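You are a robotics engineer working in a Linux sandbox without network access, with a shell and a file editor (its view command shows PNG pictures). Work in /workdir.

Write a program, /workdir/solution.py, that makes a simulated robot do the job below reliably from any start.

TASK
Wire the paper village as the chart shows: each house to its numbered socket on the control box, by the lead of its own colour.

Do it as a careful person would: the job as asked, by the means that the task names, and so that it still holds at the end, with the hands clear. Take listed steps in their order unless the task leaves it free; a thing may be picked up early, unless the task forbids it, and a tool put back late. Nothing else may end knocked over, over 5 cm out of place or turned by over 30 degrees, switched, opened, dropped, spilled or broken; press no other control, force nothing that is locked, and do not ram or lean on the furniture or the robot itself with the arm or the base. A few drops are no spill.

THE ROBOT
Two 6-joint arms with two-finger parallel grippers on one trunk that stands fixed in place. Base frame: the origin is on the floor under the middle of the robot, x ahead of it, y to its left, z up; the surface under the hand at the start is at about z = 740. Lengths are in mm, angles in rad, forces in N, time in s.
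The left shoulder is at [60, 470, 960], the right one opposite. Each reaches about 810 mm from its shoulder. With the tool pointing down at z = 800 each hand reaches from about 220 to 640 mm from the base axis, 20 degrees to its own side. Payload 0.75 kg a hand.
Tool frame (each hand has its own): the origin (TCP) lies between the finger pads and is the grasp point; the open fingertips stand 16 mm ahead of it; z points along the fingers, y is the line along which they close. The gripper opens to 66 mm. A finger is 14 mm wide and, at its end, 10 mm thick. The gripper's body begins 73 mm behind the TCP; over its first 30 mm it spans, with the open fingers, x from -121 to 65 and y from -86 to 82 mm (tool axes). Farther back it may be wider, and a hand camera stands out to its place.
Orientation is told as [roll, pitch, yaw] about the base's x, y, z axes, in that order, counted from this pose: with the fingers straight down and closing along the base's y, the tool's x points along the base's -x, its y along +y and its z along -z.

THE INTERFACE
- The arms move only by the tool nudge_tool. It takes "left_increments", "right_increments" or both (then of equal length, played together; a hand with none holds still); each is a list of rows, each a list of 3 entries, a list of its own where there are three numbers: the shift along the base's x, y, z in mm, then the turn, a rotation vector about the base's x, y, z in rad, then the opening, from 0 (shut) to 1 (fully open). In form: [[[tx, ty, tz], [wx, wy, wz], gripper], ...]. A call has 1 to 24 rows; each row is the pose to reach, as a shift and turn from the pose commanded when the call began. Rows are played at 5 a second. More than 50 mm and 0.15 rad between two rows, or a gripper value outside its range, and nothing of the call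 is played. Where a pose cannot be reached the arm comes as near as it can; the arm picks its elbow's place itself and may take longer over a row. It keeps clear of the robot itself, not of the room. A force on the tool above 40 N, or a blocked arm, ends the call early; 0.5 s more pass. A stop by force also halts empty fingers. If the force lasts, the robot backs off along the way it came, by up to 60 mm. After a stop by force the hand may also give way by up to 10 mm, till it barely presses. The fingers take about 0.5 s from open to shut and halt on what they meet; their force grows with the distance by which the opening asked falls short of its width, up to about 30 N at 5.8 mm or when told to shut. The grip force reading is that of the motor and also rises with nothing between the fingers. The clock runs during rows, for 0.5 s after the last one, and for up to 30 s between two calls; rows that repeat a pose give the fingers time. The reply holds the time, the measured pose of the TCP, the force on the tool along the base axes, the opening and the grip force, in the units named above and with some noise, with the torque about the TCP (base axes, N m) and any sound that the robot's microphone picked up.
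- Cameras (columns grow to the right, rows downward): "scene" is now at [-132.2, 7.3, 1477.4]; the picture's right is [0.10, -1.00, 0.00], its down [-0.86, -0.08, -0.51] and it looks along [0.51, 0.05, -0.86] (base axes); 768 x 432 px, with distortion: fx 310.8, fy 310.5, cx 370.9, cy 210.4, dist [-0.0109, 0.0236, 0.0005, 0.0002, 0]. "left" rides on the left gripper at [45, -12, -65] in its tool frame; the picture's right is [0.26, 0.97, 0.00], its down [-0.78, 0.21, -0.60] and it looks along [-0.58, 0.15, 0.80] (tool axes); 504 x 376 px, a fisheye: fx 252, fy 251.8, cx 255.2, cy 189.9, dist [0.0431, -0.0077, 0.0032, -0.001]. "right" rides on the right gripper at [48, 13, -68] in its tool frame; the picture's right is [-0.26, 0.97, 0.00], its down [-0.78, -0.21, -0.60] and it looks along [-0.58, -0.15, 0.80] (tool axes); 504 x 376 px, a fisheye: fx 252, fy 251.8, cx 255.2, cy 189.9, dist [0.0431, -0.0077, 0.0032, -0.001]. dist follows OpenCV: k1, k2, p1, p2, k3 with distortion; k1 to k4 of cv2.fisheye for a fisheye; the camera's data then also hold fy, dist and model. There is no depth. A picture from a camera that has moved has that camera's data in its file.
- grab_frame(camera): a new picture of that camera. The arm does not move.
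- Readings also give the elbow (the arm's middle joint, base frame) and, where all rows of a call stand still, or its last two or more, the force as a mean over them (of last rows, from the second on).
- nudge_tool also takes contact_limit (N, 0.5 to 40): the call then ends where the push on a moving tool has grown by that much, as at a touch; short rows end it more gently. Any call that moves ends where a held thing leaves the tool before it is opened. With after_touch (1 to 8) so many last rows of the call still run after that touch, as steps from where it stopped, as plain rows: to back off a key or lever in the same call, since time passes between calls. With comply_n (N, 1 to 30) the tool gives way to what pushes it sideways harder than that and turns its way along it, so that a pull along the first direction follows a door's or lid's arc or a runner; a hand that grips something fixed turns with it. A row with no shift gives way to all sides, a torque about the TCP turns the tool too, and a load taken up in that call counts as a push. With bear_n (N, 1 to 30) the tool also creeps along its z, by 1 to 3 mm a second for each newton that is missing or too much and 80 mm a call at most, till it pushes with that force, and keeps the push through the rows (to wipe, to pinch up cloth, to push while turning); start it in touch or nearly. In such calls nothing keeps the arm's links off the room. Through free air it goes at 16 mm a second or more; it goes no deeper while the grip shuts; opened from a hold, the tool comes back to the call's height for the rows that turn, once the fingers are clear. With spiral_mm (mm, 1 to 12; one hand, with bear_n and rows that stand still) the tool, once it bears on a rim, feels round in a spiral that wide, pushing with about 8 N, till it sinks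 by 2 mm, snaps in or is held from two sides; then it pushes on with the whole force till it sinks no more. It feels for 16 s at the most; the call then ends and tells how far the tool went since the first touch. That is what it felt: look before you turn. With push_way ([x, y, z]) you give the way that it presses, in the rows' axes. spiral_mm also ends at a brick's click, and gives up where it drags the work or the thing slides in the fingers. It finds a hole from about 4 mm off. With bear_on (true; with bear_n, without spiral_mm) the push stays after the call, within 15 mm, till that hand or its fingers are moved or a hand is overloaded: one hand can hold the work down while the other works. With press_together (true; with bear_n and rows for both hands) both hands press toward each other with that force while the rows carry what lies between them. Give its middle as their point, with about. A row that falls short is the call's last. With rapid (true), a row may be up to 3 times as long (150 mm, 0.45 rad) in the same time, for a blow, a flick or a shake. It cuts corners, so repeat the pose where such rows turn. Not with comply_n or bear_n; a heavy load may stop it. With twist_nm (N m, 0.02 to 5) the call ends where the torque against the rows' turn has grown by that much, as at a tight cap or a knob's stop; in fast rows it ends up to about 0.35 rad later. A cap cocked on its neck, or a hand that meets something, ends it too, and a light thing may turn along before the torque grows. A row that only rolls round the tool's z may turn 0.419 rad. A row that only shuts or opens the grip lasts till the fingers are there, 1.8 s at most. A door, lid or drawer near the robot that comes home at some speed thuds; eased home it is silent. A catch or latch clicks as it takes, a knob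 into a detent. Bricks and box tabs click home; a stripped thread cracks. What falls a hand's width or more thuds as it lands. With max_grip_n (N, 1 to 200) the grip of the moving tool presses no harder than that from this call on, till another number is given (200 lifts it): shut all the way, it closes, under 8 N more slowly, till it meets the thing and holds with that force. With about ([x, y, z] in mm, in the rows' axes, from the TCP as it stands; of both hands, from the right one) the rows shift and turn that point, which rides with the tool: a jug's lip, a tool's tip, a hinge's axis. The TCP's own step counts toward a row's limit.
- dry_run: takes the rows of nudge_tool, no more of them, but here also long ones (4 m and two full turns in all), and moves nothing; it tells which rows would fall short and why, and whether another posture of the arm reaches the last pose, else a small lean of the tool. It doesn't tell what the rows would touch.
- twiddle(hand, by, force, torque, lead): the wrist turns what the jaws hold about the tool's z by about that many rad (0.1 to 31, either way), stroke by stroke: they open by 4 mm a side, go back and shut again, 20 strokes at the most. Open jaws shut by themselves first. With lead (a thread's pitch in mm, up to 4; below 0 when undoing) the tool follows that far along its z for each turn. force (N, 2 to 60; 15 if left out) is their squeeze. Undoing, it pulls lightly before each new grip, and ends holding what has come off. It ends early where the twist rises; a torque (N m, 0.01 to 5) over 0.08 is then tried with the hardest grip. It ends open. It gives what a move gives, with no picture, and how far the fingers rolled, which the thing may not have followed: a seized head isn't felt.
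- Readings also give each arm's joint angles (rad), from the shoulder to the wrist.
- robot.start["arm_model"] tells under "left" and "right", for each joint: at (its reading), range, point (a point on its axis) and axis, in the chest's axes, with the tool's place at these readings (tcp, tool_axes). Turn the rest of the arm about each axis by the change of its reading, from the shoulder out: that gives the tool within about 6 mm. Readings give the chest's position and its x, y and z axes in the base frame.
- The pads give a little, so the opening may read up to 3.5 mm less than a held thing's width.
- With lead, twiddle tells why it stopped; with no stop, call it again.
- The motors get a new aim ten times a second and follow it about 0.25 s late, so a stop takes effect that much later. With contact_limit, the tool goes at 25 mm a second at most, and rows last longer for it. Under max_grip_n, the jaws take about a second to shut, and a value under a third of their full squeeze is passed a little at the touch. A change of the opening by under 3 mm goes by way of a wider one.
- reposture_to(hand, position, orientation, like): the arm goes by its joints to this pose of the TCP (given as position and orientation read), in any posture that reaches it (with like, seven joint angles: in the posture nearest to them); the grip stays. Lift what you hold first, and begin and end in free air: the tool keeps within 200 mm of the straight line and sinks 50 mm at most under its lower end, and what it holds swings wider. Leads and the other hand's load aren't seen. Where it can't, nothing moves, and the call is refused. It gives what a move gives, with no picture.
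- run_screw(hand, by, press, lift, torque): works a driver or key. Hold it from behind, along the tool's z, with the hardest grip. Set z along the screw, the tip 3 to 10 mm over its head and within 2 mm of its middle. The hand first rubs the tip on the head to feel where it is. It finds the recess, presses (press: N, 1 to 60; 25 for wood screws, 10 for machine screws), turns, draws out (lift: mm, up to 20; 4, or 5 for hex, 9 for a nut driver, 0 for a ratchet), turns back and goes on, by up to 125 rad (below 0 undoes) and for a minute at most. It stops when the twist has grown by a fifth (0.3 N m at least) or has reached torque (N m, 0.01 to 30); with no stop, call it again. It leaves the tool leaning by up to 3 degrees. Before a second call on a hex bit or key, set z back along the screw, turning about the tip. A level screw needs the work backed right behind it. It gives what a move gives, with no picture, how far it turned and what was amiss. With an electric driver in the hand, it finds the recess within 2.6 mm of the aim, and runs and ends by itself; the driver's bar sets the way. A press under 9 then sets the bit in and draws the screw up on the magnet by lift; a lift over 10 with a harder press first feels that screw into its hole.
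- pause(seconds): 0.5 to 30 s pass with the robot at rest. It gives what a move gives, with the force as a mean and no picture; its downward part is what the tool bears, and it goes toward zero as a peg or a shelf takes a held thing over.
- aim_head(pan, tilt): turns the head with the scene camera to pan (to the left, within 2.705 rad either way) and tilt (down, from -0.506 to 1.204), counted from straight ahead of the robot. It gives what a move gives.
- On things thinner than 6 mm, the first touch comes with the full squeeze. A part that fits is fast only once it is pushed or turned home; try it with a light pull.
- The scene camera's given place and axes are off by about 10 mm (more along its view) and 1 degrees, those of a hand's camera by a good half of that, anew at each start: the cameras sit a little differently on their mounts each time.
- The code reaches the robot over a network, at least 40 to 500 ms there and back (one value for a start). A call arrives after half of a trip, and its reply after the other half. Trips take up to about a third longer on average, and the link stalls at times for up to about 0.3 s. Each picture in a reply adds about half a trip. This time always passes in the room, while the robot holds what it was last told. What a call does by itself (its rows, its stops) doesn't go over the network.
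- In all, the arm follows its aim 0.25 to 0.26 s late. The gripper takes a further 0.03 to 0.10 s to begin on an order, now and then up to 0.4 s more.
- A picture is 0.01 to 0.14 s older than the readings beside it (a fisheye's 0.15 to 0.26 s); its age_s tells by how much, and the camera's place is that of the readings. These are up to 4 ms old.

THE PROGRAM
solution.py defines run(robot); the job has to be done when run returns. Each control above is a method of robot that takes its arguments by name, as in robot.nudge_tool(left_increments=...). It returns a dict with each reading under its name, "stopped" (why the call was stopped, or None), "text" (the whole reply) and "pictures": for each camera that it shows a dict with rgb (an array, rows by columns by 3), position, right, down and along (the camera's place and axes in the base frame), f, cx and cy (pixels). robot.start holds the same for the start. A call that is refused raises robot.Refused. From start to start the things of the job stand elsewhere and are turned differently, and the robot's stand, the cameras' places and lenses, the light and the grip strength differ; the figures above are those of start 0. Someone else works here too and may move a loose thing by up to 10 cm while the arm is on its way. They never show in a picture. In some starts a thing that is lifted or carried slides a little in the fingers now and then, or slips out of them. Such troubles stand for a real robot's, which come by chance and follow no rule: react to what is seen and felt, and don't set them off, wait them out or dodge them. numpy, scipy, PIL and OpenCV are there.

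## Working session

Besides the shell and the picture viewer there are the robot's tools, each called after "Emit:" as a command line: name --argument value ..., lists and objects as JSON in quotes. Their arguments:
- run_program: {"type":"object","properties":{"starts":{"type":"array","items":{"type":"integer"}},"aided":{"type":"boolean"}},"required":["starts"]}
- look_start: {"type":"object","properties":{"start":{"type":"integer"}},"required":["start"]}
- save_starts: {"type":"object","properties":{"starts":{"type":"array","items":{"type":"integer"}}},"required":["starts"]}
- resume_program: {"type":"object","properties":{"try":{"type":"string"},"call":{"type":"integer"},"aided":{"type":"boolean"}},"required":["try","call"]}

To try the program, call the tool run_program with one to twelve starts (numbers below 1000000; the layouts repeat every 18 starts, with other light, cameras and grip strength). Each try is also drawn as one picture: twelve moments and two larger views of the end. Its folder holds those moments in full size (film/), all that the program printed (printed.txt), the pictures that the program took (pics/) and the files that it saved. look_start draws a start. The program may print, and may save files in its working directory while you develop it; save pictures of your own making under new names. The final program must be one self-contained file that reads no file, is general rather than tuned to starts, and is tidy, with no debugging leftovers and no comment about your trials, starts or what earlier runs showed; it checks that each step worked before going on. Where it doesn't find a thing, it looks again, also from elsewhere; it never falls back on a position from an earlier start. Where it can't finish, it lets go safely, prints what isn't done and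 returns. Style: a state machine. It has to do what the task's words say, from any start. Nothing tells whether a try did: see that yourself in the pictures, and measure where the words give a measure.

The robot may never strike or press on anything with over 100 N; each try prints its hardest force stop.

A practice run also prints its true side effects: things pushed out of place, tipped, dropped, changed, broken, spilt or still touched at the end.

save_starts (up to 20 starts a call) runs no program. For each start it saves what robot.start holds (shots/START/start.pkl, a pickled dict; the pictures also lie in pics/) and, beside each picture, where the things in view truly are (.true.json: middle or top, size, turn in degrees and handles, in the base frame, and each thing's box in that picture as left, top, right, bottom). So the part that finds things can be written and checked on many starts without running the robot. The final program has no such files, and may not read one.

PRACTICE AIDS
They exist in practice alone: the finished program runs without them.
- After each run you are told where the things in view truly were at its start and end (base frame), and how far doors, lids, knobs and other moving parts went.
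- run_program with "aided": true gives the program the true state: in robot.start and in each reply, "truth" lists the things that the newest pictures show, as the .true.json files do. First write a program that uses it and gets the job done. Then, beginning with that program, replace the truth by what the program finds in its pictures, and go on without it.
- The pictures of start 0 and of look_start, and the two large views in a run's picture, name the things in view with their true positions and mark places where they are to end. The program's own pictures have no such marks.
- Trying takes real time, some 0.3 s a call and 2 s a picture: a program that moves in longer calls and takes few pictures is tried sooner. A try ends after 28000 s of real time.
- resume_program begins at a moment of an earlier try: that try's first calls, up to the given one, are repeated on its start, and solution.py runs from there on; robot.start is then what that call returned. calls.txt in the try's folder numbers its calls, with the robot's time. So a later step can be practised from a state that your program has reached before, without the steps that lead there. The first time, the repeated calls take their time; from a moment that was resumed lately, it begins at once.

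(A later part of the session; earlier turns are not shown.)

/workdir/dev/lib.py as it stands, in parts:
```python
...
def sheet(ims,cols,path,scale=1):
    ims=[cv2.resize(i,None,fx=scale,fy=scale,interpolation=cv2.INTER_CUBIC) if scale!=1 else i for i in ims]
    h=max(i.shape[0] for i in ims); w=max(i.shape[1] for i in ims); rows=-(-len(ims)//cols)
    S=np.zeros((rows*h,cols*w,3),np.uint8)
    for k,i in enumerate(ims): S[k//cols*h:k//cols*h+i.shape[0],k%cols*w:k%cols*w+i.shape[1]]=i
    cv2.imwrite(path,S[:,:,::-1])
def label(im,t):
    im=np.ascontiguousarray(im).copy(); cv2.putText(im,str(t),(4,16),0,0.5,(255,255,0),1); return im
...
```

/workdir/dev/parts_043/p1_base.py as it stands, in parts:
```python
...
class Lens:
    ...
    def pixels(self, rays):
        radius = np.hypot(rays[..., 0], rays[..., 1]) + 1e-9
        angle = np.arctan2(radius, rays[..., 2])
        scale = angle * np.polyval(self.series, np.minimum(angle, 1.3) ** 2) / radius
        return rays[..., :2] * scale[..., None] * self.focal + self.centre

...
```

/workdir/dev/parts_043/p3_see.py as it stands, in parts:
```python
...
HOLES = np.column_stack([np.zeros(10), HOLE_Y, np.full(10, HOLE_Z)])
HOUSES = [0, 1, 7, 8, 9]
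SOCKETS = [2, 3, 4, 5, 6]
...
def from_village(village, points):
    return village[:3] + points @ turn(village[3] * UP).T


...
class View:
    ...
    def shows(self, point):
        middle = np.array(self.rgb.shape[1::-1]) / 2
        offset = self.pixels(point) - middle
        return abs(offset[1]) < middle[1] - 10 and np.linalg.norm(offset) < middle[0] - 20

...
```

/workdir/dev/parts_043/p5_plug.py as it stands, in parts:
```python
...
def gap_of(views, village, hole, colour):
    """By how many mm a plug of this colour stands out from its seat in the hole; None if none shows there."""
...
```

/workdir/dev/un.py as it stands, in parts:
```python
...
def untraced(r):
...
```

Emit:
run_program --starts '[162,163,164,165,166,167,168,169,170,171,172,173]'

```text
start 162: the program ran to its end; ended at 739 s after 360 calls; force stops 0; side effects: none; picture: runs/043_start162/film.png
truly, at the start (base frame, mm): green lead middle [228.0, -10.0, 743.0]; green plug middle [230.0, 253.0, 746.0], turned 0.0 degrees; green plug middle [226.0, -273.0, 746.0], turned 0.0 degrees; red lead middle [382.0, -164.0, 743.0]; red plug middle [422.0, 94.0, 746.0], turned -1.0 degrees; red plug middle [331.0, -421.0, 746.0], turned -11.0 degrees; pink lead middle [370.0, 73.0, 743.0]; pink plug middle [421.0, 330.0, 747.0], turned -9.0 degrees; pink plug middle [316.0, -182.0, 746.0], turned -2.0 degrees; yellow lead middle [323.0, -30.0, 743.0]; yellow plug middle [291.0, 229.0, 746.0], turned 10.0 degrees; yellow plug middle [372.0, -288.0, 746.0], turned 6.0 degrees; blue lead middle [432.0, -84.0, 743.0]; blue plug middle [443.0, 179.0, 746.0], turned -1.0 degrees; blue plug middle [421.0, -346.0, 746.0], turned -2.0 degrees; wiring chart middle [683.0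, -9.0, 903.0], turned -91.0 degrees
truly, at the end (base frame, mm): green lead middle [342.0, -104.0, 755.0]; green plug middle [458.0, 46.0, 774.0], turned -92.0 degrees; green plug middle [457.0, -260.0, 775.0], turned -76.0 degrees; red lead middle [406.0, 67.0, 763.0]; red plug middle [457.0, 279.0, 774.0], turned -87.0 degrees; red plug middle [458.0, -26.0, 774.0], turned 90.0 degrees; pink lead middle [404.0, -160.0, 764.0]; pink plug middle [457.0, 10.0, 774.0], turned -91.0 degrees; pink plug middle [457.0, -369.0, 774.0], turned -95.0 degrees; yellow lead middle [401.0, 26.0, 763.0]; yellow plug middle [458.0, 170.0, 774.0], turned -89.0 degrees; yellow plug middle [457.0, 81.0, 774.0], turned -86.0 degrees; blue lead middle [385.0, -109.0, 767.0]; blue plug middle [458.0, -62.0, 774.0], turned -93.0 degrees; blue plug middle [458.0, -150.0, 774.0], turned -87.0 degrees; wiring chart middle [683.0, -9.0, 903.0], turned -91.0 degrees
houses: red yellow blue green pink - sockets 1 to 5: yellow green pink red blue
pink lead: plug lies badly in the fingers
done: every house is wired to its socket

start 163: the program ran to its end; ended at 605 s after 311 calls; force stops 0; side effects: none; picture: runs/043_start163/film.png
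truly, at the start (base frame, mm): green lead middle [250.0, 18.0, 743.0]; green plug middle [257.0, 280.0, 746.0], turned -1.0 degrees; green plug middle [244.0, -245.0, 746.0], turned -1.0 degrees; red lead middle [310.0, -199.0, 743.0]; red plug middle [262.0, 57.0, 746.0], turned 23.0 degrees; red plug middle [327.0, -460.0, 747.0], turned 3.0 degrees; pink lead middle [308.0, 7.0, 743.0]; pink plug middle [305.0, 269.0, 747.0], turned 2.0 degrees; pink plug middle [280.0, -252.0, 747.0], turned -21.0 degrees; yellow lead middle [380.0, -169.0, 743.0]; yellow plug middle [352.0, 93.0, 746.0], turned 6.0 degrees; yellow plug middle [409.0, -430.0, 746.0], turned 6.0 degrees; blue lead middle [432.0, -75.0, 743.0]; blue plug middle [433.0, 188.0, 746.0], turned 0.0 degrees; blue plug middle [430.0, -337.0, 746.0], turned 0.0 degrees; wiring chart middle [705.0, -58.0, 903.0], turned -90.0 degrees
truly, at the end (base frame, mm): green lead middle [342.0, -103.0, 753.0]; green plug middle [458.0, 46.0, 774.0], turned -91.0 degrees; green plug middle [457.0, -260.0, 773.0], turned 149.0 degrees; red lead middle [343.0, 116.0, 755.0]; red plug middle [458.0, 280.0, 774.0], turned -90.0 degrees; red plug middle [458.0, -26.0, 774.0], turned 89.0 degrees; pink lead middle [368.0, -174.0, 754.0]; pink plug middle [458.0, 10.0, 774.0], turned -93.0 degrees; pink plug middle [458.0, -370.0, 774.0], turned -91.0 degrees; yellow lead middle [381.0, 42.0, 756.0]; yellow plug middle [458.0, 170.0, 774.0], turned -82.0 degrees; yellow plug middle [458.0, 81.0, 774.0], turned 91.0 degrees; blue lead middle [359.0, -33.0, 754.0]; blue plug middle [458.0, -62.0, 774.0], turned -91.0 degrees; blue plug middle [457.0, -150.0, 774.0], turned 60.0 degrees; wiring chart middle [705.0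, -58.0, 903.0], turned -90.0 degrees
houses: red yellow blue green pink - sockets 1 to 5: yellow green pink red blue
blue lead: cable not gripped
push ended early: stopped in row 6 (left hand): the arm was blocked; the commanded pose is now the measured one
push ended early: stopped in row 8 (right hand): the arm was blocked; the commanded pose is now the measured one
done: every house is wired to its socket

start 164: the program ran to its end; ended at 603 s after 270 calls; force stops 0; side effects: none; picture: runs/043_start164/film.png
truly, at the start (base frame, mm): green lead middle [242.0, -161.0, 743.0]; green plug middle [247.0, 101.0, 746.0], turned -1.0 degrees; green plug middle [238.0, -424.0, 746.0], turned -1.0 degrees; red lead middle [322.0, -11.0, 743.0]; red plug middle [313.0, 249.0, 746.0], turned 4.0 degrees; red plug middle [348.0, -271.0, 746.0], turned 9.0 degrees; pink lead middle [285.0, -83.0, 743.0]; pink plug middle [307.0, 178.0, 746.0], turned -5.0 degrees; pink plug middle [262.0, -345.0, 746.0], turned -5.0 degrees; yellow lead middle [347.0, -150.0, 743.0]; yellow plug middle [354.0, 112.0, 746.0], turned 5.0 degrees; yellow plug middle [332.0, -411.0, 746.0], turned -2.0 degrees; blue lead middle [408.0, 10.0, 743.0]; blue plug middle [386.0, 272.0, 746.0], turned 5.0 degrees; blue plug middle [430.0, -252.0, 746.0], turned 5.0 degrees
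truly, at the end (base frame, mm): green lead middle [341.0, -156.0, 753.0]; green plug middle [458.0, -4.0, 774.0], turned -90.0 degrees; green plug middle [457.0, -310.0, 773.0], turned -101.0 degrees; red lead middle [355.0, 48.0, 754.0]; red plug middle [458.0, 230.0, 774.0], turned -92.0 degrees; red plug middle [458.0, -76.0, 774.0], turned 89.0 degrees; pink lead middle [365.0, -228.0, 757.0]; pink plug middle [458.0, -40.0, 774.0], turned -92.0 degrees; yellow lead middle [375.0, -9.0, 760.0]; yellow plug middle [458.0, 120.0, 774.0], turned -89.0 degrees; yellow plug middle [458.0, 32.0, 774.0], turned 90.0 degrees; blue lead middle [357.0, -85.0, 755.0]; blue plug middle [457.0, -111.0, 774.0], turned -92.0 degrees; blue plug middle [458.0, -200.0, 774.0], turned -92.0 degrees
houses: red yellow blue green pink - sockets 1 to 5: yellow green pink red blue
done: every house is wired to its socket

start 165: the program ran to its end; ended at 602 s after 316 calls; force stops 0; side effects: none; picture: runs/043_start165/film.png
truly, at the start (base frame, mm): green lead middle [238.0, -16.0, 743.0]; green plug middle [228.0, 247.0, 746.0], turned 3.0 degrees; green plug middle [250.0, -278.0, 746.0], turned 3.0 degrees; red lead middle [354.0, 42.0, 744.0]; red plug middle [396.0, 301.0, 746.0], turned -11.0 degrees; red plug middle [294.0, -211.0, 747.0], turned -13.0 degrees; pink lead middle [293.0, -23.0, 743.0]; pink plug middle [272.0, 239.0, 746.0], turned 5.0 degrees; pink plug middle [317.0, -284.0, 746.0], turned 5.0 degrees; yellow lead middle [348.0, 4.0, 743.0]; yellow plug middle [327.0, 264.0, 746.0], turned 3.0 degrees; yellow plug middle [355.0, -255.0, 746.0], turned 0.0 degrees; blue lead middle [433.0, -19.0, 743.0]; blue plug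 middle [435.0, 243.0, 746.0], turned 0.0 degrees; blue plug middle [431.0, -282.0, 746.0], turned 0.0 degrees
truly, at the end (base frame, mm): green lead middle [342.0, -105.0, 754.0]; green plug middle [458.0, 46.0, 774.0], turned -89.0 degrees; green plug middle [458.0, -260.0, 774.0], turned -14.0 degrees; red lead middle [355.0, 98.0, 752.0]; red plug middle [457.0, 280.0, 773.0], turned -81.0 degrees; red plug middle [457.0, -27.0, 774.0], turned 91.0 degrees; pink lead middle [364.0, -183.0, 757.0]; pink plug middle [458.0, 10.0, 774.0], turned 90.0 degrees; pink plug middle [458.0, -370.0, 774.0], turned -89.0 degrees; yellow lead middle [333.0, 92.0, 754.0]; yellow plug middle [458.0, 170.0, 774.0], turned -90.0 degrees; yellow plug middle [457.0, 81.0, 774.0], turned 92.0 degrees; blue lead middle [359.0, -37.0, 753.0]; blue plug middle [457.0, -61.0, 774.0], turned -92.0 degrees; blue plug middle [458.0, -150.0, 774.0], turned 88.0 degrees
houses: red yellow blue green pink - sockets 1 to 5: yellow green pink red blue
blue lead: cable not gripped
done: every house is wired to its socket

start 166: the program ran to its end; ended at 549 s after 291 calls; force stops 0; side effects: none; picture: runs/043_start166/film.png
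truly, at the start (base frame, mm): green lead middle [237.0, 3.0, 743.0]; green plug middle [236.0, 266.0, 746.0], turned 1.0 degrees; green plug middle [239.0, -260.0, 746.0], turned 1.0 degrees; red lead middle [280.0, -10.0, 743.0]; red plug middle [280.0, 253.0, 746.0], turned 0.0 degrees; red plug middle [281.0, -273.0, 746.0], turned 0.0 degrees; pink lead middle [318.0, -95.0, 743.0]; pink plug middle [320.0, 168.0, 746.0], turned 0.0 degrees; pink plug middle [315.0, -358.0, 746.0], turned 0.0 degrees; yellow lead middle [360.0, -55.0, 743.0]; yellow plug middle [354.0, 208.0, 746.0], turned 2.0 degrees; yellow plug middle [367.0, -317.0, 746.0], turned 2.0 degrees; blue lead middle [433.0, -66.0, 743.0]; blue plug middle [429.0, 196.0, 746.0], turned 1.0 degrees; blue plug middle [437.0, -329.0, 746.0], turned 1.0 degrees
truly, at the end (base frame, mm): green lead middle [342.0, -104.0, 754.0]; green plug middle [458.0, 46.0, 774.0], turned -91.0 degrees; green plug middle [458.0, -260.0, 774.0], turned -92.0 degrees; red lead middle [343.0, 120.0, 754.0]; red plug middle [458.0, 280.0, 774.0], turned -88.0 degrees; red plug middle [458.0, -26.0, 774.0], turned 90.0 degrees; pink lead middle [365.0, -178.0, 754.0]; pink plug middle [458.0, 10.0, 774.0], turned -92.0 degrees; yellow lead middle [347.0, 72.0, 753.0]; yellow plug middle [458.0, 170.0, 774.0], turned -92.0 degrees; yellow plug middle [458.0, 82.0, 774.0], turned 90.0 degrees; blue lead middle [348.0, -45.0, 751.0]; blue plug middle [457.0, -62.0, 774.0], turned -92.0 degrees; blue plug middle [458.0, -150.0, 774.0], turned 90.0 degrees; wiring chart middle [697.0, -18.0, 903.0], turned -88.0 degrees
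houses: red yellow blue green pink - sockets 1 to 5: yellow green pink red blue
pink lead: plug didn't go in
done: every house is wired to its socket

start 167: the program ran to its end; ended at 814 s after 416 calls; force stops 0; side effects: none; picture: runs/043_start167/film.png
truly, at the start (base frame, mm): green lead middle [337.0, -179.0, 743.0]; green plug middle [301.0, 81.0, 746.0], turned 8.0 degrees; green plug middle [373.0, -439.0, 746.0], turned 8.0 degrees; red lead middle [404.0, -230.0, 743.0]; red plug middle [345.0, 26.0, 747.0], turned 11.0 degrees; red plug middle [464.0, -486.0, 746.0], turned 13.0 degrees; pink lead middle [397.0, 36.0, 744.0]; pink plug middle [427.0, 296.0, 746.0], turned -6.0 degrees; pink plug middle [368.0, -224.0, 746.0], turned -1.0 degrees; yellow lead middle [399.0, -90.0, 744.0]; yellow plug middle [423.0, 169.0, 747.0], turned -1.0 degrees; yellow plug middle [381.0, -350.0, 747.0], turned -3.0 degrees; blue lead middle [446.0, -76.0, 743.0]; blue plug middle [455.0, 186.0, 746.0], turned -2.0 degrees; blue plug middle [440.0, -339.0, 746.0], turned 1.0 degrees
truly, at the end (base frame, mm): green lead middle [392.0, -163.0, 754.0]; green plug middle [508.0, -4.0, 774.0], turned -90.0 degrees; green plug middle [508.0, -310.0, 774.0], turned 90.0 degrees; red lead middle [394.0, 85.0, 756.0]; red plug middle [508.0, 230.0, 774.0], turned 91.0 degrees; red plug middle [508.0, -76.0, 774.0], turned -90.0 degrees; pink lead middle [417.0, -221.0, 753.0]; pink plug middle [508.0, -40.0, 774.0], turned -91.0 degrees; yellow lead middle [411.0, 3.0, 754.0]; yellow plug middle [508.0, 120.0, 773.0], turned 85.0 degrees; yellow plug middle [508.0, 31.0, 774.0], turned 92.0 degrees; blue lead middle [399.0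, -94.0, 755.0]; blue plug middle [508.0, -112.0, 774.0], turned -88.0 degrees; blue plug middle [508.0, -200.0, 774.0], turned 89.0 degrees
houses: red yellow blue green pink - sockets 1 to 5: yellow green pink red blue
red lead: another lead came up with the plug
done: every house is wired to its socket

start 168: the program ran to its end; ended at 507 s after 271 calls; force stops 0; side effects: none; picture: runs/043_start168/film.png
truly, at the start (base frame, mm): green lead middle [255.0, -53.0, 743.0]; green plug middle [258.0, 210.0, 746.0], turned 0.0 degrees; green plug middle [252.0, -315.0, 746.0], turned 0.0 degrees; red lead middle [339.0, -192.0, 743.0]; red plug middle [299.0, 67.0, 746.0], turned 4.0 degrees; red plug middle [382.0, -450.0, 746.0], turned 9.0 degrees; pink lead middle [324.0, 51.0, 744.0]; pink plug middle [322.0, 313.0, 747.0], turned 2.0 degrees; pink plug middle [342.0, -211.0, 747.0], turned 1.0 degrees; yellow lead middle [327.0, -85.0, 743.0]; yellow plug middle [355.0, 175.0, 746.0], turned -4.0 degrees; yellow plug middle [302.0, -346.0, 746.0], turned -4.0 degrees; blue lead middle [430.0, -61.0, 743.0]; blue plug middle [430.0, 201.0, 746.0], turned 0.0 degrees; blue plug middle [430.0, -324.0, 746.0], turned 0.0 degrees
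truly, at the end (base frame, mm): green lead middle [346.0, -89.0, 755.0]; green plug middle [458.0, 46.0, 774.0], turned -90.0 degrees; green plug middle [456.0, -260.0, 775.0], turned 83.0 degrees; red lead middle [380.0, 77.0, 759.0]; red plug middle [458.0, 280.0, 774.0], turned 90.0 degrees; red plug middle [458.0, -26.0, 774.0], turned 89.0 degrees; pink lead middle [380.0, -152.0, 762.0]; pink plug middle [458.0, 10.0, 774.0], turned -90.0 degrees; pink plug middle [457.0, -369.0, 774.0], turned -37.0 degrees; yellow lead middle [354.0, 55.0, 760.0]; yellow plug middle [458.0, 170.0, 774.0], turned 90.0 degrees; yellow plug middle [458.0, 81.0, 774.0], turned 89.0 degrees; blue lead middle [361.0, -68.0, 758.0]; blue plug middle [458.0, -62.0, 774.0], turned -97.0 degrees; blue plug middle [458.0, -150.0, 774.0], turned 89.0 degrees; wiring chart middle [747.0, 69.0, 903.0], turned -84.0 degrees
houses: red yellow blue green pink - sockets 1 to 5: yellow green pink red blue
done: every house is wired to its socket

start 169: the program ran to its end; ended at 585 s after 291 calls; force stops 0; side effects: none; picture: runs/043_start169/film.png
truly, at the start (base frame, mm): green lead middle [274.0, 110.0, 743.0]; green plug middle [321.0, 368.0, 746.0], turned -10.0 degrees; green plug middle [227.0, -149.0, 746.0], turned -10.0 degrees; red lead middle [325.0, -140.0, 743.0]; red plug middle [299.0, 122.0, 746.0], turned 6.0 degrees; red plug middle [350.0, -401.0, 746.0], turned 6.0 degrees; pink lead middle [341.0, 108.0, 743.0]; pink plug middle [361.0, 370.0, 746.0], turned -4.0 degrees; pink plug middle [320.0, -154.0, 746.0], turned -4.0 degrees; yellow lead middle [382.0, -96.0, 743.0]; yellow plug middle [356.0, 164.0, 746.0], turned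 6.0 degrees; yellow plug middle [410.0, -355.0, 746.0], turned 5.0 degrees; blue lead middle [415.0, -27.0, 743.0]; blue plug middle [371.0, 232.0, 746.0], turned 2.0 degrees; blue plug middle [459.0, -285.0, 747.0], turned 4.0 degrees
truly, at the end (base frame, mm): green lead middle [343.0, -99.0, 757.0]; green plug middle [458.0, 46.0, 774.0], turned -91.0 degrees; green plug middle [458.0, -260.0, 774.0], turned 98.0 degrees; red lead middle [348.0, 108.0, 757.0]; red plug middle [458.0, 280.0, 774.0], turned 89.0 degrees; red plug middle [458.0, -26.0, 774.0], turned 90.0 degrees; pink lead middle [379.0, -158.0, 754.0]; pink plug middle [458.0, 10.0, 774.0], turned -92.0 degrees; pink plug middle [458.0, -370.0, 774.0], turned 91.0 degrees; yellow lead middle [372.0, 45.0, 757.0]; yellow plug middle [458.0, 170.0, 774.0], turned 90.0 degrees; yellow plug middle [458.0, 82.0, 774.0], turned 90.0 degrees; blue lead middle [346.0, -70.0, 754.0]; blue plug middle [458.0, -61.0, 774.0], turned -92.0 degrees; blue plug middle [458.0, -150.0, 774.0], turned -86.0 degrees
houses: red yellow blue green pink - sockets 1 to 5: yellow green pink red blue
done: every house is wired to its socket

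start 170: the program ran to its end; ended at 809 s after 391 calls; force stops 0; side effects: none; picture: runs/043_start170/film.png
truly, at the start (base frame, mm): green lead middle [243.0, -87.0, 743.0]; green plug middle [243.0, 176.0, 746.0], turned 0.0 degrees; green plug middle [244.0, -350.0, 746.0], turned 0.0 degrees; red lead middle [288.0, -84.0, 743.0]; red plug middle [298.0, 178.0, 746.0], turned -2.0 degrees; red plug middle [278.0, -347.0, 746.0], turned -2.0 degrees; pink lead middle [424.0, 31.0, 743.0]; pink plug middle [412.0, 294.0, 746.0], turned 3.0 degrees; pink plug middle [436.0, -231.0, 746.0], turned 3.0 degrees; yellow lead middle [340.0, -56.0, 743.0]; yellow plug middle [334.0, 206.0, 746.0], turned 2.0 degrees; yellow plug middle [346.0, -319.0, 746.0], turned 2.0 degrees; blue lead middle [404.0, -120.0, 743.0]; blue plug middle [385.0, 142.0, 746.0], turned 4.0 degrees; blue plug middle [423.0, -382.0, 746.0], turned 4.0 degrees
truly, at the end (base frame, mm): green lead middle [342.0, -154.0, 754.0]; green plug middle [458.0, -4.0, 774.0], turned -90.0 degrees; green plug middle [458.0, -310.0, 774.0], turned -89.0 degrees; red lead middle [342.0, 71.0, 755.0]; red plug middle [457.0, 230.0, 775.0], turned -93.0 degrees; red plug middle [458.0, -76.0, 774.0], turned 90.0 degrees; pink lead middle [366.0, -215.0, 754.0]; pink plug middle [458.0, -40.0, 774.0], turned -90.0 degrees; pink plug middle [458.0, -420.0, 774.0], turned 91.0 degrees; yellow lead middle [355.0, 13.0, 755.0]; yellow plug middle [458.0, 120.0, 774.0], turned -91.0 degrees; yellow plug middle [457.0, 31.0, 774.0], turned 89.0 degrees; blue lead middle [355.0, -97.0, 753.0]; blue plug middle [458.0, -112.0, 774.0], turned -91.0 degrees; blue plug middle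 [457.0, -199.0, 774.0], turned 89.0 degrees
houses: red yellow blue green pink - sockets 1 to 5: yellow green pink red blue
yellow lead: another lead came up with the plug
done: every house is wired to its socket

start 171: the program ran to its end; ended at 467 s after 268 calls; force stops 0; side effects: none; picture: runs/043_start171/film.png
truly, at the start (base frame, mm): green lead middle [246.0, -126.0, 743.0]; green plug middle [267.0, 134.0, 747.0], turned 0.0 degrees; green plug middle [233.0, -388.0, 746.0], turned -4.0 degrees; red lead middle [248.0, -46.0, 743.0]; red plug middle [226.0, 214.0, 746.0], turned 4.0 degrees; red plug middle [266.0, -306.0, 746.0], turned 3.0 degrees; pink lead middle [344.0, 67.0, 743.0]; pink plug middle [374.0, 328.0, 746.0], turned -7.0 degrees; pink plug middle [313.0, -193.0, 746.0], turned -2.0 degrees; yellow lead middle [326.0, -12.0, 743.0]; yellow plug middle [315.0, 229.0, 746.0], turned -21.0 degrees; yellow plug middle [363.0, -258.0, 746.0], turned -9.0 degrees; blue lead middle [413.0, -120.0, 743.0]; blue plug middle [433.0, 142.0, 746.0], turned -4.0 degrees; blue plug middle [393.0, -382.0, 746.0], turned -4.0 degrees
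truly, at the end (base frame, mm): green lead middle [352.0, -83.0, 753.0]; green plug middle [458.0, 46.0, 774.0], turned -91.0 degrees; green plug middle [457.0, -260.0, 773.0], turned -152.0 degrees; red lead middle [360.0, 89.0, 761.0]; red plug middle [458.0, 280.0, 774.0], turned -88.0 degrees; red plug middle [458.0, -26.0, 774.0], turned 87.0 degrees; pink lead middle [369.0, -172.0, 751.0]; pink plug middle [458.0, 10.0, 774.0], turned -91.0 degrees; yellow lead middle [332.0, 92.0, 752.0]; yellow plug middle [458.0, 170.0, 774.0], turned -90.0 degrees; yellow plug middle [457.0, 81.0, 774.0], turned -89.0 degrees; blue lead middle [374.0, -112.0, 765.0]; blue plug middle [457.0, -61.0, 774.0], turned -93.0 degrees; blue plug middle [458.0, -150.0, 774.0], turned 89.0 degrees
houses: red yellow blue green pink - sockets 1 to 5: yellow green pink red blue
red lead: plug lies badly in the fingers
done: every house is wired to its socket

start 172: the program ran to its end; ended at 596 s after 325 calls; force stops 0; side effects: none; picture: runs/043_start172/film.png
truly, at the start (base frame, mm): green lead middle [315.0, 55.0, 743.0]; green plug middle [333.0, 317.0, 746.0], turned -4.0 degrees; green plug middle [296.0, -207.0, 746.0], turned -4.0 degrees; red lead middle [394.0, -151.0, 743.0]; red plug middle [337.0, 105.0, 746.0], turned 10.0 degrees; red plug middle [450.0, -406.0, 746.0], turned 12.0 degrees; pink lead middle [349.0, -137.0, 743.0]; pink plug middle [379.0, 123.0, 746.0], turned -4.0 degrees; pink plug middle [322.0, -398.0, 746.0], turned -6.0 degrees; yellow lead middle [401.0, -50.0, 743.0]; yellow plug middle [412.0, 212.0, 746.0], turned -2.0 degrees; yellow plug middle [385.0, -310.0, 746.0], turned 5.0 degrees; blue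 lead middle [477.0, -50.0, 743.0]; blue plug middle [471.0, 213.0, 746.0], turned 2.0 degrees; blue plug middle [483.0, -313.0, 746.0], turned 2.0 degrees
truly, at the end (base frame, mm): green lead middle [393.0, -100.0, 754.0]; green plug middle [508.0, 47.0, 774.0], turned -93.0 degrees; green plug middle [508.0, -260.0, 774.0], turned 88.0 degrees; red lead middle [426.0, 97.0, 755.0]; red plug middle [508.0, 280.0, 774.0], turned -87.0 degrees; red plug middle [508.0, -26.0, 774.0], turned 90.0 degrees; pink lead middle [427.0, -159.0, 758.0]; pink plug middle [507.0, 11.0, 774.0], turned -94.0 degrees; pink plug middle [508.0, -370.0, 774.0], turned 89.0 degrees; yellow lead middle [427.0, 37.0, 762.0]; yellow plug middle [508.0, 170.0, 774.0], turned -91.0 degrees; yellow plug middle [507.0, 81.0, 774.0], turned 93.0 degrees; blue lead middle [440.0, -51.0, 760.0]; blue plug middle [508.0, -62.0, 774.0], turned -89.0 degrees; blue plug middle [508.0, -150.0, 774.0], turned 89.0 degrees
houses: red yellow blue green pink - sockets 1 to 5: yellow green pink red blue
done: every house is wired to its socket

start 173: the program ran to its end; ended at 642 s after 295 calls; force stops 0; side effects: none; picture: runs/043_start173/film.png
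truly, at the start (base frame, mm): green lead middle [239.0, -61.0, 743.0]; green plug middle [235.0, 202.0, 746.0], turned 1.0 degrees; green plug middle [242.0, -324.0, 746.0], turned 1.0 degrees; red lead middle [277.0, -35.0, 743.0]; red plug middle [273.0, 227.0, 746.0], turned 1.0 degrees; red plug middle [282.0, -298.0, 746.0], turned 1.0 degrees; pink lead middle [335.0, -138.0, 743.0]; pink plug middle [334.0, 125.0, 746.0], turned 0.0 degrees; pink plug middle [335.0, -401.0, 746.0], turned 0.0 degrees; yellow lead middle [416.0, -138.0, 744.0]; yellow plug middle [429.0, 123.0, 746.0], turned -3.0 degrees; yellow plug middle [402.0, -397.0, 746.0], turned -1.0 degrees; blue lead middle [396.0, -57.0, 743.0]; blue plug middle [361.0, 200.0, 746.0], turned 8.0 degrees; blue plug middle [441.0, -314.0, 747.0], turned 3.0 degrees
truly, at the end (base frame, mm): green lead middle [342.0, -98.0, 755.0]; green plug middle [458.0, 46.0, 774.0], turned -90.0 degrees; green plug middle [458.0, -260.0, 774.0], turned -101.0 degrees; red lead middle [343.0, 121.0, 755.0]; red plug middle [458.0, 280.0, 774.0], turned -90.0 degrees; red plug middle [457.0, -27.0, 774.0], turned 90.0 degrees; pink lead middle [378.0, -160.0, 752.0]; pink plug middle [458.0, 10.0, 774.0], turned -88.0 degrees; yellow lead middle [371.0, 45.0, 757.0]; yellow plug middle [458.0, 170.0, 774.0], turned 91.0 degrees; yellow plug middle [457.0, 81.0, 774.0], turned 89.0 degrees; blue lead middle [346.0, -71.0, 755.0]; blue plug middle [457.0, -61.0, 774.0], turned -93.0 degrees; blue plug middle [457.0, -150.0, 774.0], turned 90.0 degrees; wiring chart middle [735.0, -116.0, 903.0], turned -82.0 degrees
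houses: red yellow blue green pink - sockets 1 to 5: yellow green pink red blue
done: every house is wired to its socket
```

```bash
cd /workdir/dev; python - <<'E'
import glob,cv2
from lib import sheet,label
ims=[]
for r in (164,166,167,171,173,168):
    fs=sorted(glob.glob('/workdir/runs/043_start%d/pics/*right.png'%r),key=lambda f:int(f.split('/')[-1].split('_')[0]))
    im=cv2.imread(fs[-3])[20:170,140:500,::-1]
    ims.append(label(cv2.resize(im,None,fx=2,fy=2,interpolation=cv2.INTER_CUBIC),'%d %s'%(r,fs[-3][-13:-4])))
sheet(ims,2,'v/h.png')
E
cat t40.py; cat un.py; tail -12 ../runs/043_start168/calls.txt | cut -c1-200; ls ../runs/043_start168
```

```text
import glob,cv2,sys,json,numpy as np
from lib import sheet,label
r=sys.argv[1]
fs=[f for f in sorted(glob.glob('/workdir/runs/%s/pics/*.png'%r),key=lambda f:int(f.split('/')[-1].split('_')[0])) if '/000_' not in f]
calls=[l.split() for l in open('/workdir/runs/%s/calls.txt'%r)]; g=[c for c in calls if c[3]=='grab_frame']
if len(sys.argv)==2:
    for f,c in zip(fs,g):
        p=json.load(open(f[:-3]+'json'))['position']
        if p[2]<930: print(c[0],c[1],f[-6],np.round(p).astype(int),end=' | ')
else:
    ids=sys.argv[2:]; sheet([label(cv2.imread(f)[:,:,::-1],c[0]+' '+c[1]) for f,c in zip(fs,g) if c[0] in ids],3,'v/h.png')
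"""views of an untraced run, calibrated anew from its first pictures"""
from ld import *
import json
def untraced(r):
    run='/workdir/runs/'+r
    fs=sorted(glob.glob(run+'/pics/*.png'),key=lambda f:int(f.split('/')[-1].split('_')[0]))
    def pic(f):
        p=json.load(open(f[:-3]+'json')); p['rgb']=cv2.imread(f)[:,:,::-1]; return p
    st=pickle.load(open('/workdir/shots/%s/start.pkl'%r.split('start')[1],'rb'))
    A={s:Arm(s,st) for s in SIDES}
    g=[int(c[0]) for c in (l.split() for l in open(run+'/calls.txt')) if c[3]=='grab_frame']
    F=dict(zip(g,[f for f in fs if '/000_' not in f]))
    def get(i): return View(A[F[i].split('_')[-1][:-4]],pic(F[i]))
    V=[View(A[s],st['pictures'][s]) for s in SIDES]+[get(i) for i in g[:4]]
    for v in V[2:]: v.holes=match_row_of_holes(v)
    best=max(V,key=lambda v:len(v.holes))
    places=best.on_plane(np.array(list(best.holes.values())),(TABLE_Z+HOLE_Z)*UP,UP)
    vil=calibrate(list(A.values()),V,np.r_[(places-HOLES[list(best.holes)]).mean(0),0.0])
    V+=[get(i) for i in g[4:12]]; vil=calibrate(list(A.values()),V,vil)
    for a in A.values(): a.white=white_of([v for v in V if v.arm is a],vil)
    return A,get,F,vil
260 492.7 s nudge_tool
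261 492.8 s grab_frame
262 495.8 s nudge_tool
263 495.9 s grab_frame
264 496.1 s grab_frame
265 498.9 s nudge_tool
266 499.0 s grab_frame
267 499.2 s grab_frame
268 501.8 s nudge_tool
269 501.9 s grab_frame
270 502.1 s grab_frame
271 507.0 s nudge_tool
calls.txt
film
film.png
pics
printed.txt
solution.py
```

View /workdir/dev/v/h.png

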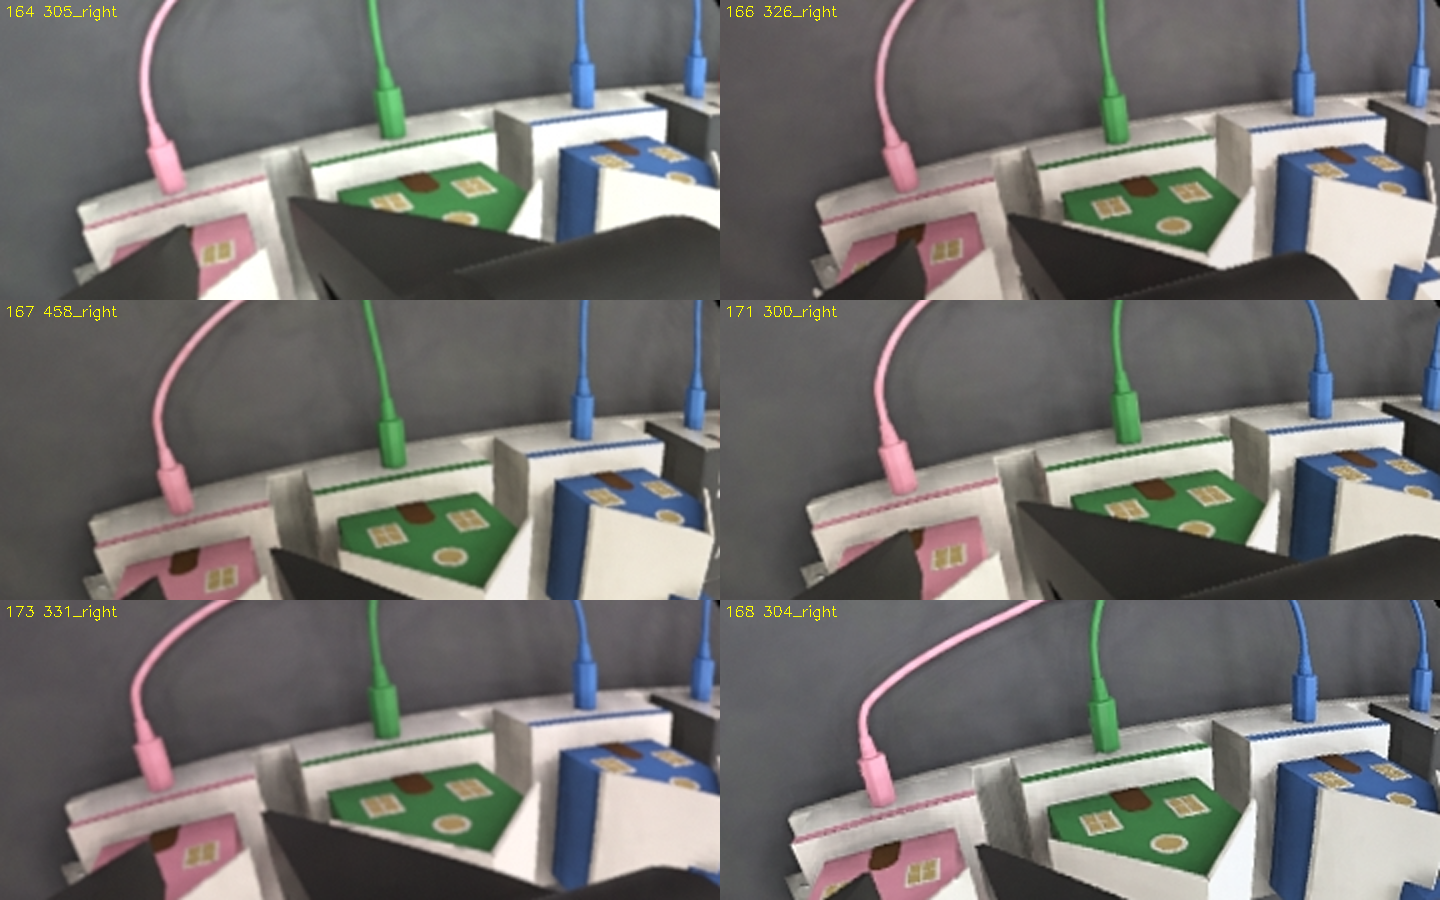

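```bash
cd /workdir/dev; cat > t76.py <<'E'
import re,glob,sys,pickle
for f in sorted(sum([glob.glob('../runs/%s_start*/trace.txt'%r) for r in sys.argv[1:]],[])):
    snap=False; H={}; last={}
    for l in open(f):
        if '== insert' in l or '== push_home' in l: snap=False; kind='P' if 'push_home' in l else 'I'; forces=[]
        if 'heard' in l and 'snap' in l: snap=True
        m=re.search(r'press ([\d.]+) gap ([-\d.]+)',l)
        if m: forces.append(m[2])
        m=re.search(r'seat (\d) (\w+) gap (\S+)',l)
        if m: H.setdefault(int(m[1]),[]).append(kind+('s' if snap else '-')+m[3]+('' if snap else '('+','.join(forces)+')'))
        m=re.search(r'ins (\d) (\w+) gap (\S+)',l)
        if m: last[int(m[1])]=m[3]
    for h,v in H.items():
        lastI=max(i for i,x in enumerate(v) if x[0]=='I') if any(x[0]=='I' for x in v) else 0
        if v[lastI][1]=='-': print(f[8:-10],h,v,'final',last.get(h),'NEVER' if not any(x[1]=='s' for x in v[lastI:]) else '')
E
python t76.py 025 033 040 041 042; ls ../runs/025*/trace.txt ../runs/033*/trace.txt ../runs/04[012]*/trace.txt | wc -l
```

```text
025_start72 2 ['I-2.0(3.2,-1.4,-3.6)', 'Ps0.75'] final 0.25 
040_start156 5 ['Is1.0', 'I-None(6.3,2.8,1.7,5.1,1.8,1.6,4.6,1.8,1.4)', 'I-3.75(6.6,1.6,1.3)', 'Ps0.75'] final 0.5 
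48
```

Emit:
save_starts --starts '[168]'

```text
shots/168: start.pkl, pics/000_scene.true.json, pics/000_right.true.json, pics/000_left.true.json
```

```bash
cd /workdir/dev; cat > t77.py <<'E'
from un import *
A,get,F,vil=untraced('043_start168')
print(vil)
ids=[i for i in F if i>=255]
V=[get(i) for i in ids]
for h,c in zip(HOUSES+SOCKETS,'red yellow blue green pink yellow green pink red blue'.split()):
    print(h,c,gap_of(V[-6:],vil,h,c),[gap_of([v],vil,h,c) for v in V])
ims=[]
for i,v in zip(ids,V):
    P=from_village(vil,HOLES[8]-[12,0,0])
    if v.shows(P) and v.arm.side=='right':
        p=v.pixels(P); ims.append(label(cv2.resize(cv2.getRectSubPix(v.rgb.astype(np.uint8),(80,80),(float(p[0]),float(p[1]))),None,fx=4,fy=4,interpolation=cv2.INTER_CUBIC),i))
sheet(ims,4,'v/h.png')
E
python t77.py; tail -32 ../runs/043_start168/calls.txt | tr '\n' ';'; cat ../runs/043_start168/printed.txt
```

```text
[470.9   5.6 740.   -0. ]
0 red 1.0 [None, np.float64(1.0), None, np.float64(0.75), None, np.float64(1.0), None]
1 yellow 1.0 [None, np.float64(0.75), None, np.float64(0.75), None, np.float64(1.5), None]
7 blue 1.0 [np.float64(1.75), None, np.float64(0.5), None, np.float64(1.0), None, np.float64(1.0)]
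8 green 1.75 [np.float64(2.0), None, np.float64(1.75), None, np.float64(1.5), None, np.float64(1.75)]
9 pink 1.0 [np.float64(0.25), None, np.float64(0.75), None, np.float64(1.5), None, np.float64(1.0)]
2 yellow 0.25 [None, np.float64(0.0), None, np.float64(0.25), None, np.float64(0.75), None]
3 green 0.5 [None, np.float64(0.0), None, np.float64(0.75), None, np.float64(0.5), None]
4 pink 0.5 [None, None, None, np.float64(0.25), np.float64(0.5), np.float64(0.75), None]
5 red 0.5 [None, None, None, np.float64(0.5), np.float64(0.5), np.float64(0.75), None]
6 blue 0.5 [None, None, None, np.float64(0.25), np.float64(0.5), None, np.float64(0.75)]
240 456.6 s grab_frame;241 457.3 s grab_frame;242 462.0 s nudge_tool;243 465.6 s nudge_tool;244 465.7 s grab_frame;245 468.0 s nudge_tool;246 469.2 s nudge_tool;247 470.3 s nudge_tool;248 471.4 s nudge_tool;249 472.6 s nudge_tool;250 474.5 s nudge_tool;251 474.6 s grab_frame;252 480.6 s nudge_tool;253 481.9 s nudge_tool;254 482.1 s grab_frame;255 484.3 s nudge_tool;256 485.3 s nudge_tool;257 487.2 s nudge_tool;258 490.0 s nudge_tool;259 491.2 s nudge_tool;260 492.7 s nudge_tool;261 492.8 s grab_frame;262 495.8 s nudge_tool;263 495.9 s grab_frame;264 496.1 s grab_frame;265 498.9 s nudge_tool;266 499.0 s grab_frame;267 499.2 s grab_frame;268 501.8 s nudge_tool;269 501.9 s grab_frame;270 502.1 s grab_frame;271 507.0 s nudge_tool;houses: red yellow blue green pink - sockets 1 to 5: yellow green pink red blue
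done: every house is wired to its socket
```

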